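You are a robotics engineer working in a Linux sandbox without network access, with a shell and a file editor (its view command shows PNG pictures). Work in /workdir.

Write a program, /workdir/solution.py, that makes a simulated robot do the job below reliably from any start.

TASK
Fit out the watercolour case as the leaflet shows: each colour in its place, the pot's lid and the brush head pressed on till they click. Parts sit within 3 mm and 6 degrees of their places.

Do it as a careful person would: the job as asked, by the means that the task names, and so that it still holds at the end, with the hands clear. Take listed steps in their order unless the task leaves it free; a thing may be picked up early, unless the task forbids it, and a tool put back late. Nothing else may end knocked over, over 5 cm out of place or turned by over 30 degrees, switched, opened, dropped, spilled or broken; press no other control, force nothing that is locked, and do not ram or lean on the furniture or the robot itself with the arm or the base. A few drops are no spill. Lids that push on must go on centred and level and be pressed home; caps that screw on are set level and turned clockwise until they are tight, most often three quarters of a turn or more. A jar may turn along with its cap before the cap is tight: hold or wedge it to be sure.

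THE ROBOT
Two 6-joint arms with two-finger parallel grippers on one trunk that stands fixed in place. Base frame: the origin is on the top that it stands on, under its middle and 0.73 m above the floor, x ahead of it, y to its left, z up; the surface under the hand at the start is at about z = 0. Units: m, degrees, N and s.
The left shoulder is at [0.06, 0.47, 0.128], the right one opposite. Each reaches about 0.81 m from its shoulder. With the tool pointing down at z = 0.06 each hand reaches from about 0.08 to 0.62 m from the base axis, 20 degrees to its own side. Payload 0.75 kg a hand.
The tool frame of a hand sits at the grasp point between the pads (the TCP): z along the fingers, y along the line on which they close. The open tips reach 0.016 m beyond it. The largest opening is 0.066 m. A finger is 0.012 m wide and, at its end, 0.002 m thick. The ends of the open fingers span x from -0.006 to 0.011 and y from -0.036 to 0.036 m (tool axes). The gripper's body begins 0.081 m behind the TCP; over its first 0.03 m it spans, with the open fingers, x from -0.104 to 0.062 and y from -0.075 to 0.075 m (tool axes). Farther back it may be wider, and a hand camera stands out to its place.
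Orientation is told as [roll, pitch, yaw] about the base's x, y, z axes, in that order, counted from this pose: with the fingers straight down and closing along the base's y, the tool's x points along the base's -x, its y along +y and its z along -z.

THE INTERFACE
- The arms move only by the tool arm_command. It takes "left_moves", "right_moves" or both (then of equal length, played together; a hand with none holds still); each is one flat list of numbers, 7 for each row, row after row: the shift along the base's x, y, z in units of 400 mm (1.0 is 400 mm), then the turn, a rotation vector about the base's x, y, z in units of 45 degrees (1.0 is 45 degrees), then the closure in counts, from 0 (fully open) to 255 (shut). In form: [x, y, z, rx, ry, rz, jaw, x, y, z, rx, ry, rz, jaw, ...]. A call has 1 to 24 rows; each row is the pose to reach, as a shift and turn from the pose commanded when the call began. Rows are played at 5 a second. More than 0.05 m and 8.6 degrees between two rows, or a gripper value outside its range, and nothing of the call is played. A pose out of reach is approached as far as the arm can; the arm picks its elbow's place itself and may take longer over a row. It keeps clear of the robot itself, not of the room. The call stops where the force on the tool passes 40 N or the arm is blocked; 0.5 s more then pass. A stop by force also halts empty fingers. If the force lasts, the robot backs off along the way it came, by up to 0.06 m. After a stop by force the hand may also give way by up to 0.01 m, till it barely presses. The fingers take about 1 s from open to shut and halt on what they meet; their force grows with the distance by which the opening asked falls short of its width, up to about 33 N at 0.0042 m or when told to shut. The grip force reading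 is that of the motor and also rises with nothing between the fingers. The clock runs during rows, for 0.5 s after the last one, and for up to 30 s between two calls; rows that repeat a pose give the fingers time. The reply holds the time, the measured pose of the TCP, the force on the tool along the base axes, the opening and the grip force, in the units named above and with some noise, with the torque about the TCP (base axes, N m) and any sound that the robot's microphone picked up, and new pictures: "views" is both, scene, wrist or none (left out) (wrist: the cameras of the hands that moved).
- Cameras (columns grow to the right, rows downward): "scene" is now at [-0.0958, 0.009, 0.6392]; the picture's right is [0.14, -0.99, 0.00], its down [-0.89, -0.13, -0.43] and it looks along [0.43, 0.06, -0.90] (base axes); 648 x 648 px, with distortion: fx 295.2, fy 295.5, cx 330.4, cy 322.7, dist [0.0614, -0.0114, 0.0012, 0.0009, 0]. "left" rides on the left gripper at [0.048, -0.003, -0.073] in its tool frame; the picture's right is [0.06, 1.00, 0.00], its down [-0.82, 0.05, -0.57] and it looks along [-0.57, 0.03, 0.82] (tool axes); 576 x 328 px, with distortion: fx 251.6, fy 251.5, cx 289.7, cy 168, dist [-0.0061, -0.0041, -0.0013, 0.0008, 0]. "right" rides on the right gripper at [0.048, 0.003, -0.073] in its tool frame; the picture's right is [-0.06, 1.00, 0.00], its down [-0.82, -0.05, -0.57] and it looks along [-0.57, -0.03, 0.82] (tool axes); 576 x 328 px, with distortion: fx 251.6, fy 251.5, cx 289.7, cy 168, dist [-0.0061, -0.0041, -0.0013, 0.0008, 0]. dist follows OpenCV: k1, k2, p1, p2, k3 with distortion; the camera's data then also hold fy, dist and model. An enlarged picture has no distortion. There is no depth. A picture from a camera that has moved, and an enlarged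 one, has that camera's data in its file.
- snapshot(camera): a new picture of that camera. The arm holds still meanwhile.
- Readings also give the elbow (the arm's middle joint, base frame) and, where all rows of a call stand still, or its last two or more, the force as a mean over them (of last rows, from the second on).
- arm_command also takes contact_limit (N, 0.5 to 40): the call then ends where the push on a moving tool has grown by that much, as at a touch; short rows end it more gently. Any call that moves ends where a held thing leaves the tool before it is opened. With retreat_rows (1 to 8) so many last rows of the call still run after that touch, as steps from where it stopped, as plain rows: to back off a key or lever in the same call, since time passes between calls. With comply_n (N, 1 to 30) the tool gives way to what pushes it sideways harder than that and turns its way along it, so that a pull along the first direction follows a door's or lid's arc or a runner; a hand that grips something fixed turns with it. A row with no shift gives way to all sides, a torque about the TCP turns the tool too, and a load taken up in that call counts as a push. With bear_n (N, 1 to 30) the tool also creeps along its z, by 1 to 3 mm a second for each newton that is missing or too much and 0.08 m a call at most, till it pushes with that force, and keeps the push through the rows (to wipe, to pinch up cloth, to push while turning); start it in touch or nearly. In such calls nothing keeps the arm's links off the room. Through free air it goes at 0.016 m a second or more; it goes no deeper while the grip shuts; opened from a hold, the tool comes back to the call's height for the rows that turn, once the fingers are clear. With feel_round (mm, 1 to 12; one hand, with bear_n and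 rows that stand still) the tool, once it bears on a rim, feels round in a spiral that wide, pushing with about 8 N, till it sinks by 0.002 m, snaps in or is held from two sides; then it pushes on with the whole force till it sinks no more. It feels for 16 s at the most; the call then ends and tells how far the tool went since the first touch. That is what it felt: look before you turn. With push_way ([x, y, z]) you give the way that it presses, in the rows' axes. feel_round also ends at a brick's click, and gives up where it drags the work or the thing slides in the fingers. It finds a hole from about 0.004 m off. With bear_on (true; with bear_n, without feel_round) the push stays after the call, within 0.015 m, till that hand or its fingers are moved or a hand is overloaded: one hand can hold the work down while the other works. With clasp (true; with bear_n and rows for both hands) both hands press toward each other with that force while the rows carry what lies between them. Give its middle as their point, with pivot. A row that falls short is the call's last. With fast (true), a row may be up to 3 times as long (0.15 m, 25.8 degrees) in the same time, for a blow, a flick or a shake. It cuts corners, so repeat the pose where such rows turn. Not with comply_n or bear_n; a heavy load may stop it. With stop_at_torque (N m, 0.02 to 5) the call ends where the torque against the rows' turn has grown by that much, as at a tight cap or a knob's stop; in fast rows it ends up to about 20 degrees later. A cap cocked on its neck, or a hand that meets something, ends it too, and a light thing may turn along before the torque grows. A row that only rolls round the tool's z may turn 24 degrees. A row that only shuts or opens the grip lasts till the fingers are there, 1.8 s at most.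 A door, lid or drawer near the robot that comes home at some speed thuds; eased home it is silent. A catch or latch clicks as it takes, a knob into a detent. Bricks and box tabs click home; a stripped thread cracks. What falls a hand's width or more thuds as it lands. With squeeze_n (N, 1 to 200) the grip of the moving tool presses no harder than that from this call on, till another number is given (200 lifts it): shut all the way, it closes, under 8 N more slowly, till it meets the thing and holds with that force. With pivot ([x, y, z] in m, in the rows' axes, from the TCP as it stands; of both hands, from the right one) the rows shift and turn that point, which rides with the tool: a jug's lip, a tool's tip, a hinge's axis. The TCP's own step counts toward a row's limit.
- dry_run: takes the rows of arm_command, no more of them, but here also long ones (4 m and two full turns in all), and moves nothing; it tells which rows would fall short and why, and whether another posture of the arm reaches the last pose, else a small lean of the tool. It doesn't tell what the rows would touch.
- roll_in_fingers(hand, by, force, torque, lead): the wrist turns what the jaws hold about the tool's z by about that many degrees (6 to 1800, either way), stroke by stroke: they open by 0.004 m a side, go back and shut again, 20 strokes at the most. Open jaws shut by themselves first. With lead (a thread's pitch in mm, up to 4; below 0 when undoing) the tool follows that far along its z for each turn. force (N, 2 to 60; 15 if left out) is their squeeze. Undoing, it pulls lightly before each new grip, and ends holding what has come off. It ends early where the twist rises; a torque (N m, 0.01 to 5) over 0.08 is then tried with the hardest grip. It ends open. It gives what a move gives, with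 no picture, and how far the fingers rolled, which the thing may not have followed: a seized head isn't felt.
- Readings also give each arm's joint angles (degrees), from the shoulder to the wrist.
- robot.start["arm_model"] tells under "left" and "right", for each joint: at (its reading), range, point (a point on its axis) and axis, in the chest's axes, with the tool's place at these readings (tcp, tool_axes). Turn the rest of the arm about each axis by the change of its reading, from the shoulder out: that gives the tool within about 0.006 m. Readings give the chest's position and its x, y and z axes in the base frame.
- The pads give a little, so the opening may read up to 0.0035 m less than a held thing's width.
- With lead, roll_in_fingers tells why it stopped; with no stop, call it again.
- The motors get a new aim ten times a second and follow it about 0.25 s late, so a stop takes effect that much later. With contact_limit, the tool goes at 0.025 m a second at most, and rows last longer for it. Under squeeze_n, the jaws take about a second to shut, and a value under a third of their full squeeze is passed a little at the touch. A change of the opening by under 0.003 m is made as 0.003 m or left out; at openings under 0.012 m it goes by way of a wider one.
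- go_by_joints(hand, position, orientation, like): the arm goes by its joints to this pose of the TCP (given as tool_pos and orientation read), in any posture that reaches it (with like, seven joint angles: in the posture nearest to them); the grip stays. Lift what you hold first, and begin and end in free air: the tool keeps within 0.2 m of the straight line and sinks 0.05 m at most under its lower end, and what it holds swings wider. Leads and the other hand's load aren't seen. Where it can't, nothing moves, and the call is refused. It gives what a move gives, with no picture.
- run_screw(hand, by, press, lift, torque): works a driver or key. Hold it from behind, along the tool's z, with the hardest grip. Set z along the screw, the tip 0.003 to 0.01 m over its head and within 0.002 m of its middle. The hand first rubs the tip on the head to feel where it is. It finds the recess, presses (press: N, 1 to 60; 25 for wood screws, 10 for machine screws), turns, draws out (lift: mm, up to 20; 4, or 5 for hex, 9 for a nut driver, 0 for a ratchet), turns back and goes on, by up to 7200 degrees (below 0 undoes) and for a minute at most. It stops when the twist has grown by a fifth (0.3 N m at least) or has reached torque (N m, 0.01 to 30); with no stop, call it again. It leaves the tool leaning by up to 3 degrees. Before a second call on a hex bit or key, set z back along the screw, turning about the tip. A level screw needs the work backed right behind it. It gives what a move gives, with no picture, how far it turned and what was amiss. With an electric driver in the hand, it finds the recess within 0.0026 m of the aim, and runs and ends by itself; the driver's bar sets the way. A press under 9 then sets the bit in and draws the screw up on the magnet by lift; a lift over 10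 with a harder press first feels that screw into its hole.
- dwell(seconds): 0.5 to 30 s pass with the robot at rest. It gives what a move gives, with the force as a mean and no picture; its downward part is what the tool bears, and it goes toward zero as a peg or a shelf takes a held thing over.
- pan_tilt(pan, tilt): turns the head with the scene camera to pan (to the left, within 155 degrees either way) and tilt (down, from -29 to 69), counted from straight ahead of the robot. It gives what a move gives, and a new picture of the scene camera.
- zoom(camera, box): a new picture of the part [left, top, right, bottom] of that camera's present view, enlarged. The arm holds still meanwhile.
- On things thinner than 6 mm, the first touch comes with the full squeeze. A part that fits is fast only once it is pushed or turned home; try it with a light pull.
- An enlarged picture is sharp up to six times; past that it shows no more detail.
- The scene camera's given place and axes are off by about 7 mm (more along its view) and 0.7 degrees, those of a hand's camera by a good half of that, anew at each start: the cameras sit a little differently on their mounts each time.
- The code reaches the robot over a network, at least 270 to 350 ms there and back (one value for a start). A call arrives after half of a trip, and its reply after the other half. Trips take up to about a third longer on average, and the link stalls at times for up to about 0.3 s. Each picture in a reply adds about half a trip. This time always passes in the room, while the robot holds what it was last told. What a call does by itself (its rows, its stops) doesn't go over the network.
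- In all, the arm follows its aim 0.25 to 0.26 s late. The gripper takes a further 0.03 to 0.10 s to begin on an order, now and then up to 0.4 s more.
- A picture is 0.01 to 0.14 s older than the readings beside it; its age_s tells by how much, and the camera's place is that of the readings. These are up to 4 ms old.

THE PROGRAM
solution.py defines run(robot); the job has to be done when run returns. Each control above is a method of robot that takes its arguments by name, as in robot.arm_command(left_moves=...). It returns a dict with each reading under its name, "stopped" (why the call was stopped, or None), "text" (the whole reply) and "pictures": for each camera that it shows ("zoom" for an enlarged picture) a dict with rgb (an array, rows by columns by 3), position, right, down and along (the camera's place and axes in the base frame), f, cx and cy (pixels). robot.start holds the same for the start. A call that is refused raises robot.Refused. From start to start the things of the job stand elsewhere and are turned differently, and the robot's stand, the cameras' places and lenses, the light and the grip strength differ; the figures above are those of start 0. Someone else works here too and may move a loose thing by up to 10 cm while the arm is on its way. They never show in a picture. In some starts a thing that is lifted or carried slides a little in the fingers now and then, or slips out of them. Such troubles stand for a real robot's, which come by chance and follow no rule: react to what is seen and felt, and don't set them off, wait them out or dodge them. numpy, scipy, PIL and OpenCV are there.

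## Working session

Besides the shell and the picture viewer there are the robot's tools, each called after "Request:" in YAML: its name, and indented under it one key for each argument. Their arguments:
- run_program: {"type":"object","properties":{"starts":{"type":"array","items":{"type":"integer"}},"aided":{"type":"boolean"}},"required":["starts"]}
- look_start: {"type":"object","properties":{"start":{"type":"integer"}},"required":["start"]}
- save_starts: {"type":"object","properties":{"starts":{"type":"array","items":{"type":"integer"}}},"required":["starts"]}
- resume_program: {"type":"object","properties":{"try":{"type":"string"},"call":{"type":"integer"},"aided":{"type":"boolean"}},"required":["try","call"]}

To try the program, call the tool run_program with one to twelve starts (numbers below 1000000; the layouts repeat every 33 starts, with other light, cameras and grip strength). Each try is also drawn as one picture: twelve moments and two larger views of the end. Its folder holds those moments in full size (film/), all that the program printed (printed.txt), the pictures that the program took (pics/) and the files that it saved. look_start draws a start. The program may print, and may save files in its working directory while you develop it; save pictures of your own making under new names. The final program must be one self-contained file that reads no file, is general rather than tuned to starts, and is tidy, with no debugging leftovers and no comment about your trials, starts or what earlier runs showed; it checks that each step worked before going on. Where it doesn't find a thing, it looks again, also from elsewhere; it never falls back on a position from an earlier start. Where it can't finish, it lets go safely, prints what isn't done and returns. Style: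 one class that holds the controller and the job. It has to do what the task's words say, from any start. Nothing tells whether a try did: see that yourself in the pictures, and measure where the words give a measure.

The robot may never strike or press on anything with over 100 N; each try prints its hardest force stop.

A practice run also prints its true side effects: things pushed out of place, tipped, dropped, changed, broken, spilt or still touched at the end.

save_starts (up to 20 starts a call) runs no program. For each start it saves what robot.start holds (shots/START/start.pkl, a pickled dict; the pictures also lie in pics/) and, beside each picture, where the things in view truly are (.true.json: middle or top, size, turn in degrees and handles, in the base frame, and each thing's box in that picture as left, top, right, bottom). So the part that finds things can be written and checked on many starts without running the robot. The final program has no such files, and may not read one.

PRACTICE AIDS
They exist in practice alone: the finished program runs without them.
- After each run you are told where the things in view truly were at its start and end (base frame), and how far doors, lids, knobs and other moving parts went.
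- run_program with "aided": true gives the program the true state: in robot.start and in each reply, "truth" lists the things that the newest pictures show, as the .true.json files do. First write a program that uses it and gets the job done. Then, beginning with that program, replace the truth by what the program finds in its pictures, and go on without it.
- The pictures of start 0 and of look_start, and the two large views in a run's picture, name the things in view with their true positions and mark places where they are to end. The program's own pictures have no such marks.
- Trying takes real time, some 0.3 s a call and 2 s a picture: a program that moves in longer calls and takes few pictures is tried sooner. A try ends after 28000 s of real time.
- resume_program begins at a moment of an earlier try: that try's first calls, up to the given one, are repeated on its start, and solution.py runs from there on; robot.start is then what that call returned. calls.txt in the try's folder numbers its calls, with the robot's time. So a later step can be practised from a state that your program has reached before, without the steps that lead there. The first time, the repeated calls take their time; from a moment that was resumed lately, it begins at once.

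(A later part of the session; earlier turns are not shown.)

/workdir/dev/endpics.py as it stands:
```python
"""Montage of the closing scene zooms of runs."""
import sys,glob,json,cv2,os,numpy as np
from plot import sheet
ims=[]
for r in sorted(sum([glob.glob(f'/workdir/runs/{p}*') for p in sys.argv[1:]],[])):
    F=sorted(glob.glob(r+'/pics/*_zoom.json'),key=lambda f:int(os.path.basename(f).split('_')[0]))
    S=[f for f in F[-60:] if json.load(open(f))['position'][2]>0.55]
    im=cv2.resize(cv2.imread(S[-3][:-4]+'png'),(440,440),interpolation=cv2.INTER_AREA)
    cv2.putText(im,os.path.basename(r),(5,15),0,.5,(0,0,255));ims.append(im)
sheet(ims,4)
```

View /tmp/a.png

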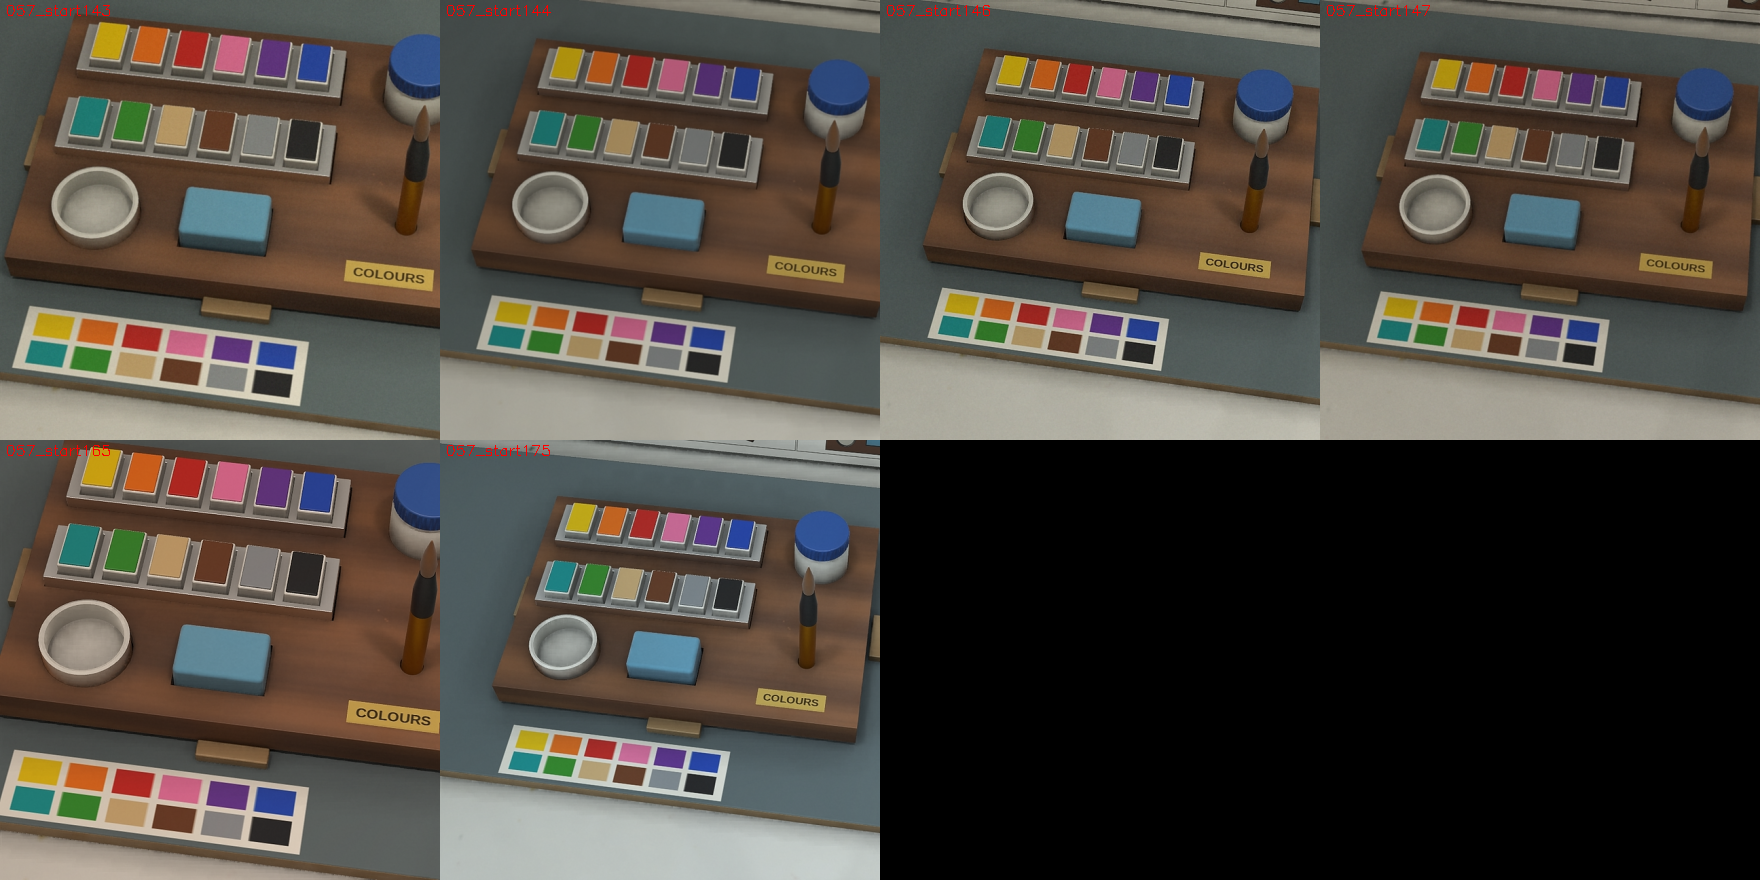

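Request:
run_program:
  starts: [148,149,150,157]

```text
start 148: the program ran to its end; ended at 2094 s after 1032 calls; force stops 0; side effects: none; picture: runs/058_start148/film.png
truly, at the start (base frame, m): pan carrier middle [0.475, -0.133, 0.018], turned -90.0 degrees; pan carrier middle [0.41, -0.109, 0.018], turned 93.0 degrees; yellow paint pan middle [0.204, 0.191, 0.019], turned -167.0 degrees; orange paint pan middle [0.264, 0.319, 0.019], turned 87.0 degrees; red paint pan middle [0.348, 0.459, 0.019], turned 111.0 degrees; pink paint pan middle [0.416, 0.575, 0.007], turned 73.0 degrees; purple paint pan middle [0.181, 0.269, 0.007], turned -72.0 degrees; blue paint pan middle [0.48, 0.309, 0.019], turned -71.0 degrees; teal paint pan middle [0.496, 0.138, 0.019], turned 125.0 degrees; green paint pan middle [0.481, 0.565, 0.01], turned -142.0 degrees; beige paint pan middle [0.405, 0.298, 0.019], turned 57.0 degrees; brown paint pan middle [0.506, 0.392, 0.019], turned -131.0 degrees; grey paint pan middle [0.487, 0.234, 0.019], turned -36.0 degrees; black paint pan middle [0.402, 0.4, 0.019], turned 154.0 degrees; mixing dish middle [0.558, -0.188, 0.009], turned 67.0 degrees; blotting block middle [0.276, -0.179, 0.023], turned 99.0 degrees
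truly, at the end (base frame, m): pan carrier middle [0.417, 0.172, 0.039], turned 90.0 degrees; pan carrier middle [0.357, 0.172, 0.039], turned 90.0 degrees; yellow paint pan middle [0.417, 0.236, 0.047], turned -90.0 degrees; orange paint pan middle [0.417, 0.211, 0.047], turned 90.0 degrees; red paint pan middle [0.417, 0.185, 0.047], turned 90.0 degrees; pink paint pan middle [0.417, 0.159, 0.047], turned -90.0 degrees; purple paint pan middle [0.417, 0.133, 0.047], turned -90.0 degrees; blue paint pan middle [0.417, 0.107, 0.047], turned -90.0 degrees; teal paint pan middle [0.358, 0.236, 0.047], turned -90.0 degrees; green paint pan middle [0.357, 0.211, 0.047], turned -90.0 degrees; beige paint pan middle [0.357, 0.185, 0.047], turned -90.0 degrees; brown paint pan middle [0.357, 0.159, 0.047], turned 90.0 degrees; grey paint pan middle [0.358, 0.132, 0.047], turned -90.0 degrees; black paint pan middle [0.358, 0.107, 0.047], turned 90.0 degrees; mixing dish middle [0.3, 0.221, 0.04], turned 24.0 degrees; blotting block middle [0.299, 0.146, 0.041], turned -90.0 degrees
Trying again: stopped in row 10 (left hand): the held thing left the tool; the commanded pose is now the measured one
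Trying again: the pan is not where it was
Trying again: the pan is not where it was
The case is fitted out.

start 149: the program ran to its end; ended at 1382 s after 742 calls; force stops 0; side effects: none; picture: runs/058_start149/film.png
truly, at the start (base frame, m): pan carrier middle [0.603, -0.293, 0.006], turned -131.0 degrees; pan carrier middle [0.405, -0.233, 0.018], turned -90.0 degrees; yellow paint pan middle [0.207, 0.467, 0.007], turned -81.0 degrees; orange paint pan middle [0.383, 0.274, 0.019], turned -42.0 degrees; red paint pan middle [0.217, 0.117, 0.019], turned 77.0 degrees; pink paint pan middle [0.361, 0.339, 0.019], turned -67.0 degrees; purple paint pan middle [0.329, 0.265, 0.019], turned -155.0 degrees; blue paint pan middle [0.301, 0.472, 0.007], turned -139.0 degrees; teal paint pan middle [0.443, 0.495, 0.007], turned 147.0 degrees; green paint pan middle [0.346, 0.194, 0.019], turned -100.0 degrees; beige paint pan middle [0.496, 0.366, 0.019], turned -23.0 degrees; brown paint pan middle [0.509, 0.467, 0.007], turned -168.0 degrees; grey paint pan middle [0.501, 0.071, 0.019], turned -99.0 degrees; black paint pan middle [0.515, 0.228, 0.019], turned -110.0 degrees; mixing dish middle [0.309, -0.194, 0.021], turned -27.0 degrees; blotting block middle [0.195, -0.012, 0.022], turned -51.0 degrees
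truly, at the end (base frame, m): pan carrier middle [0.357, 0.07, 0.039], turned -90.0 degrees; pan carrier middle [0.417, 0.07, 0.039], turned 90.0 degrees; yellow paint pan middle [0.416, 0.134, 0.047], turned 90.0 degrees; orange paint pan middle [0.416, 0.109, 0.047], turned -90.0 degrees; red paint pan middle [0.416, 0.083, 0.047], turned 90.0 degrees; pink paint pan middle [0.416, 0.057, 0.047], turned -90.0 degrees; purple paint pan middle [0.417, 0.03, 0.047], turned -90.0 degrees; blue paint pan middle [0.417, 0.004, 0.047], turned -90.0 degrees; teal paint pan middle [0.356, 0.134, 0.047], turned 90.0 degrees; green paint pan middle [0.356, 0.109, 0.047], turned -90.0 degrees; beige paint pan middle [0.357, 0.083, 0.047], turned -90.0 degrees; brown paint pan middle [0.357, 0.057, 0.047], turned 90.0 degrees; grey paint pan middle [0.357, 0.031, 0.047], turned -90.0 degrees; black paint pan middle [0.357, 0.004, 0.047], turned 90.0 degrees; mixing dish middle [0.299, 0.12, 0.04], turned -103.0 degrees; blotting block middle [0.3, 0.044, 0.041], turned -90.0 degrees
The case is fitted out.

start 150: the program ran to its end; ended at 1921 s after 1023 calls; force stops 0; side effects: none; picture: runs/058_start150/film.png
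truly, at the start (base frame, m): pan carrier middle [0.494, -0.25, 0.018], turned -70.0 degrees; pan carrier middle [0.4, -0.113, 0.018], turned 11.0 degrees; yellow paint pan middle [0.47, 0.526, 0.007], turned -18.0 degrees; orange paint pan middle [0.383, 0.514, 0.01], turned 89.0 degrees; red paint pan middle [0.486, 0.143, 0.019], turned -19.0 degrees; pink paint pan middle [0.324, 0.459, 0.019], turned 147.0 degrees; purple paint pan middle [0.244, 0.501, 0.014], turned -2.0 degrees; blue paint pan middle [0.251, 0.325, 0.019], turned -84.0 degrees; teal paint pan middle [0.479, 0.474, 0.019], turned -13.0 degrees; green paint pan middle [0.153, 0.145, 0.007], turned 103.0 degrees; beige paint pan middle [0.399, 0.331, 0.019], turned 36.0 degrees; brown paint pan middle [0.297, 0.343, 0.019], turned 84.0 degrees; grey paint pan middle [0.232, 0.215, 0.019], turned -166.0 degrees; black paint pan middle [0.493, 0.344, 0.019], turned 135.0 degrees; mixing dish middle [0.173, -0.28, 0.009], turned 108.0 degrees; blotting block middle [0.156, 0.063, 0.011], turned 168.0 degrees
truly, at the end (base frame, m): pan carrier middle [0.356, 0.12, 0.039], turned 90.0 degrees; pan carrier middle [0.416, 0.12, 0.039], turned -90.0 degrees; yellow paint pan middle [0.415, 0.185, 0.047], turned -90.0 degrees; orange paint pan middle [0.416, 0.159, 0.047], turned -90.0 degrees; red paint pan middle [0.415, 0.133, 0.047], turned -90.0 degrees; pink paint pan middle [0.416, 0.107, 0.047], turned 90.0 degrees; purple paint pan middle [0.416, 0.081, 0.047], turned 90.0 degrees; blue paint pan middle [0.416, 0.055, 0.047], turned 90.0 degrees; teal paint pan middle [0.355, 0.185, 0.047], turned -90.0 degrees; green paint pan middle [0.355, 0.159, 0.047], turned 90.0 degrees; beige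 paint pan middle [0.355, 0.133, 0.047], turned -90.0 degrees; brown paint pan middle [0.356, 0.107, 0.047], turned 90.0 degrees; grey paint pan middle [0.356, 0.081, 0.047], turned -90.0 degrees; black paint pan middle [0.356, 0.055, 0.047], turned 90.0 degrees; mixing dish middle [0.299, 0.169, 0.04], turned 24.0 degrees; blotting block middle [0.299, 0.093, 0.041], turned 90.0 degrees
Trying again: the near carrier doesn't go in
The case is fitted out.

start 157: the program ran to its end; ended at 1443 s after 801 calls; force stops 0; side effects: none; picture: runs/058_start157/film.png
truly, at the start (base frame, m): pan carrier middle [0.475, -0.233, 0.018], turned -90.0 degrees; pan carrier middle [0.497, -0.051, 0.018], turned -96.0 degrees; yellow paint pan middle [0.325, 0.273, 0.019], turned -71.0 degrees; orange paint pan middle [0.372, 0.287, 0.019], turned -96.0 degrees; red paint pan middle [0.355, 0.461, 0.007], turned -64.0 degrees; pink paint pan middle [0.556, 0.33, 0.007], turned -150.0 degrees; purple paint pan middle [0.429, 0.229, 0.019], turned 138.0 degrees; blue paint pan middle [0.529, 0.157, 0.014], turned -86.0 degrees; teal paint pan middle [0.466, 0.466, 0.007], turned -124.0 degrees; green paint pan middle [0.453, 0.342, 0.019], turned 99.0 degrees; beige paint pan middle [0.27, 0.469, 0.007], turned 157.0 degrees; brown paint pan middle [0.331, 0.406, 0.019], turned 19.0 degrees; grey paint pan middle [0.176, 0.331, 0.007], turned -154.0 degrees; black paint pan middle [0.181, 0.241, 0.011], turned -134.0 degrees; mixing dish middle [0.164, -0.106, 0.009], turned -147.0 degrees; blotting block middle [0.395, -0.265, 0.023], turned -112.0 degrees
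truly, at the end (base frame, m): pan carrier middle [0.357, 0.071, 0.039], turned -90.0 degrees; pan carrier middle [0.417, 0.071, 0.039], turned -90.0 degrees; yellow paint pan middle [0.417, 0.136, 0.047], turned -90.0 degrees; orange paint pan middle [0.417, 0.11, 0.047], turned -90.0 degrees; red paint pan middle [0.417, 0.084, 0.047], turned -91.0 degrees; pink paint pan middle [0.417, 0.058, 0.047], turned 90.0 degrees; purple paint pan middle [0.417, 0.032, 0.047], turned 91.0 degrees; blue paint pan middle [0.417, 0.006, 0.047], turned 90.0 degrees; teal paint pan middle [0.357, 0.136, 0.047], turned 90.0 degrees; green paint pan middle [0.357, 0.11, 0.047], turned 89.0 degrees; beige paint pan middle [0.357, 0.084, 0.047], turned 90.0 degrees; brown paint pan middle [0.358, 0.058, 0.047], turned -90.0 degrees; grey paint pan middle [0.357, 0.032, 0.047], turned -91.0 degrees; black paint pan middle [0.357, 0.006, 0.047], turned 90.0 degrees; mixing dish middle [0.3, 0.121, 0.04], turned 111.0 degrees; blotting block middle [0.299, 0.045, 0.041], turned 90.0 degrees
The case is fitted out.
```

```bash
cd /workdir; cmp solution.py dev/sol_057.py && echo same; grep -nE "open\(|pickle|truth|^import|^from|^class " solution.py; grep -niE "#.*(start [0-9]|trial|run [0-9])" solution.py; for d in runs/05[78]*; do echo $d; cat $d/printed.txt | cut -c1-90; done; cd dev; python3 endpics.py 058
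```

```text
same
7:from types import SimpleNamespace
9:import cv2
10:import numpy as np
11:from numpy.lib.stride_tricks import sliding_window_view
12:from scipy.optimize import least_squares, linear_sum_assignment
13:from scipy.spatial.transform import Rotation
811:class Job:
runs/057_start143
Trying again: the pot is not where it was
The case is fitted out.
runs/057_start144
Trying again: the pan is not where it was
Trying again: stopped in row 16 (right hand): the held thing left the tool; the commanded 
The case is fitted out.
runs/057_start146
The case is fitted out.
runs/057_start147
The case is fitted out.
runs/057_start165
Trying again: the fingers closed to 0 mm on the carrier
Trying again: the pan is not where it was
The case is fitted out.
runs/057_start175
Trying again: stopped in row 6 (right hand): the held thing left the tool; the commanded p
Trying again: stopped in row 6 (left hand): the held thing left the tool; the commanded po
The case is fitted out.
runs/058_start148
Trying again: stopped in row 10 (left hand): the held thing left the tool; the commanded p
Trying again: the pan is not where it was
Trying again: the pan is not where it was
The case is fitted out.
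runs/058_start149
The case is fitted out.
runs/058_start150
Trying again: the near carrier doesn't go in
The case is fitted out.
runs/058_start157
The case is fitted out.
```

View /tmp/a.png

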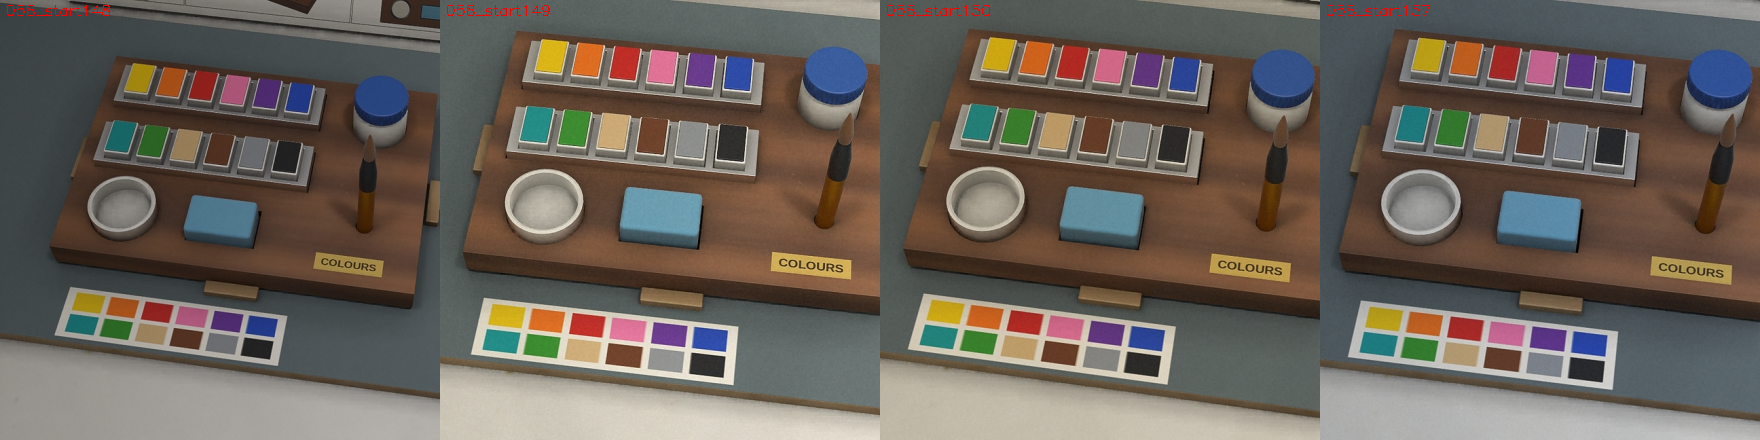

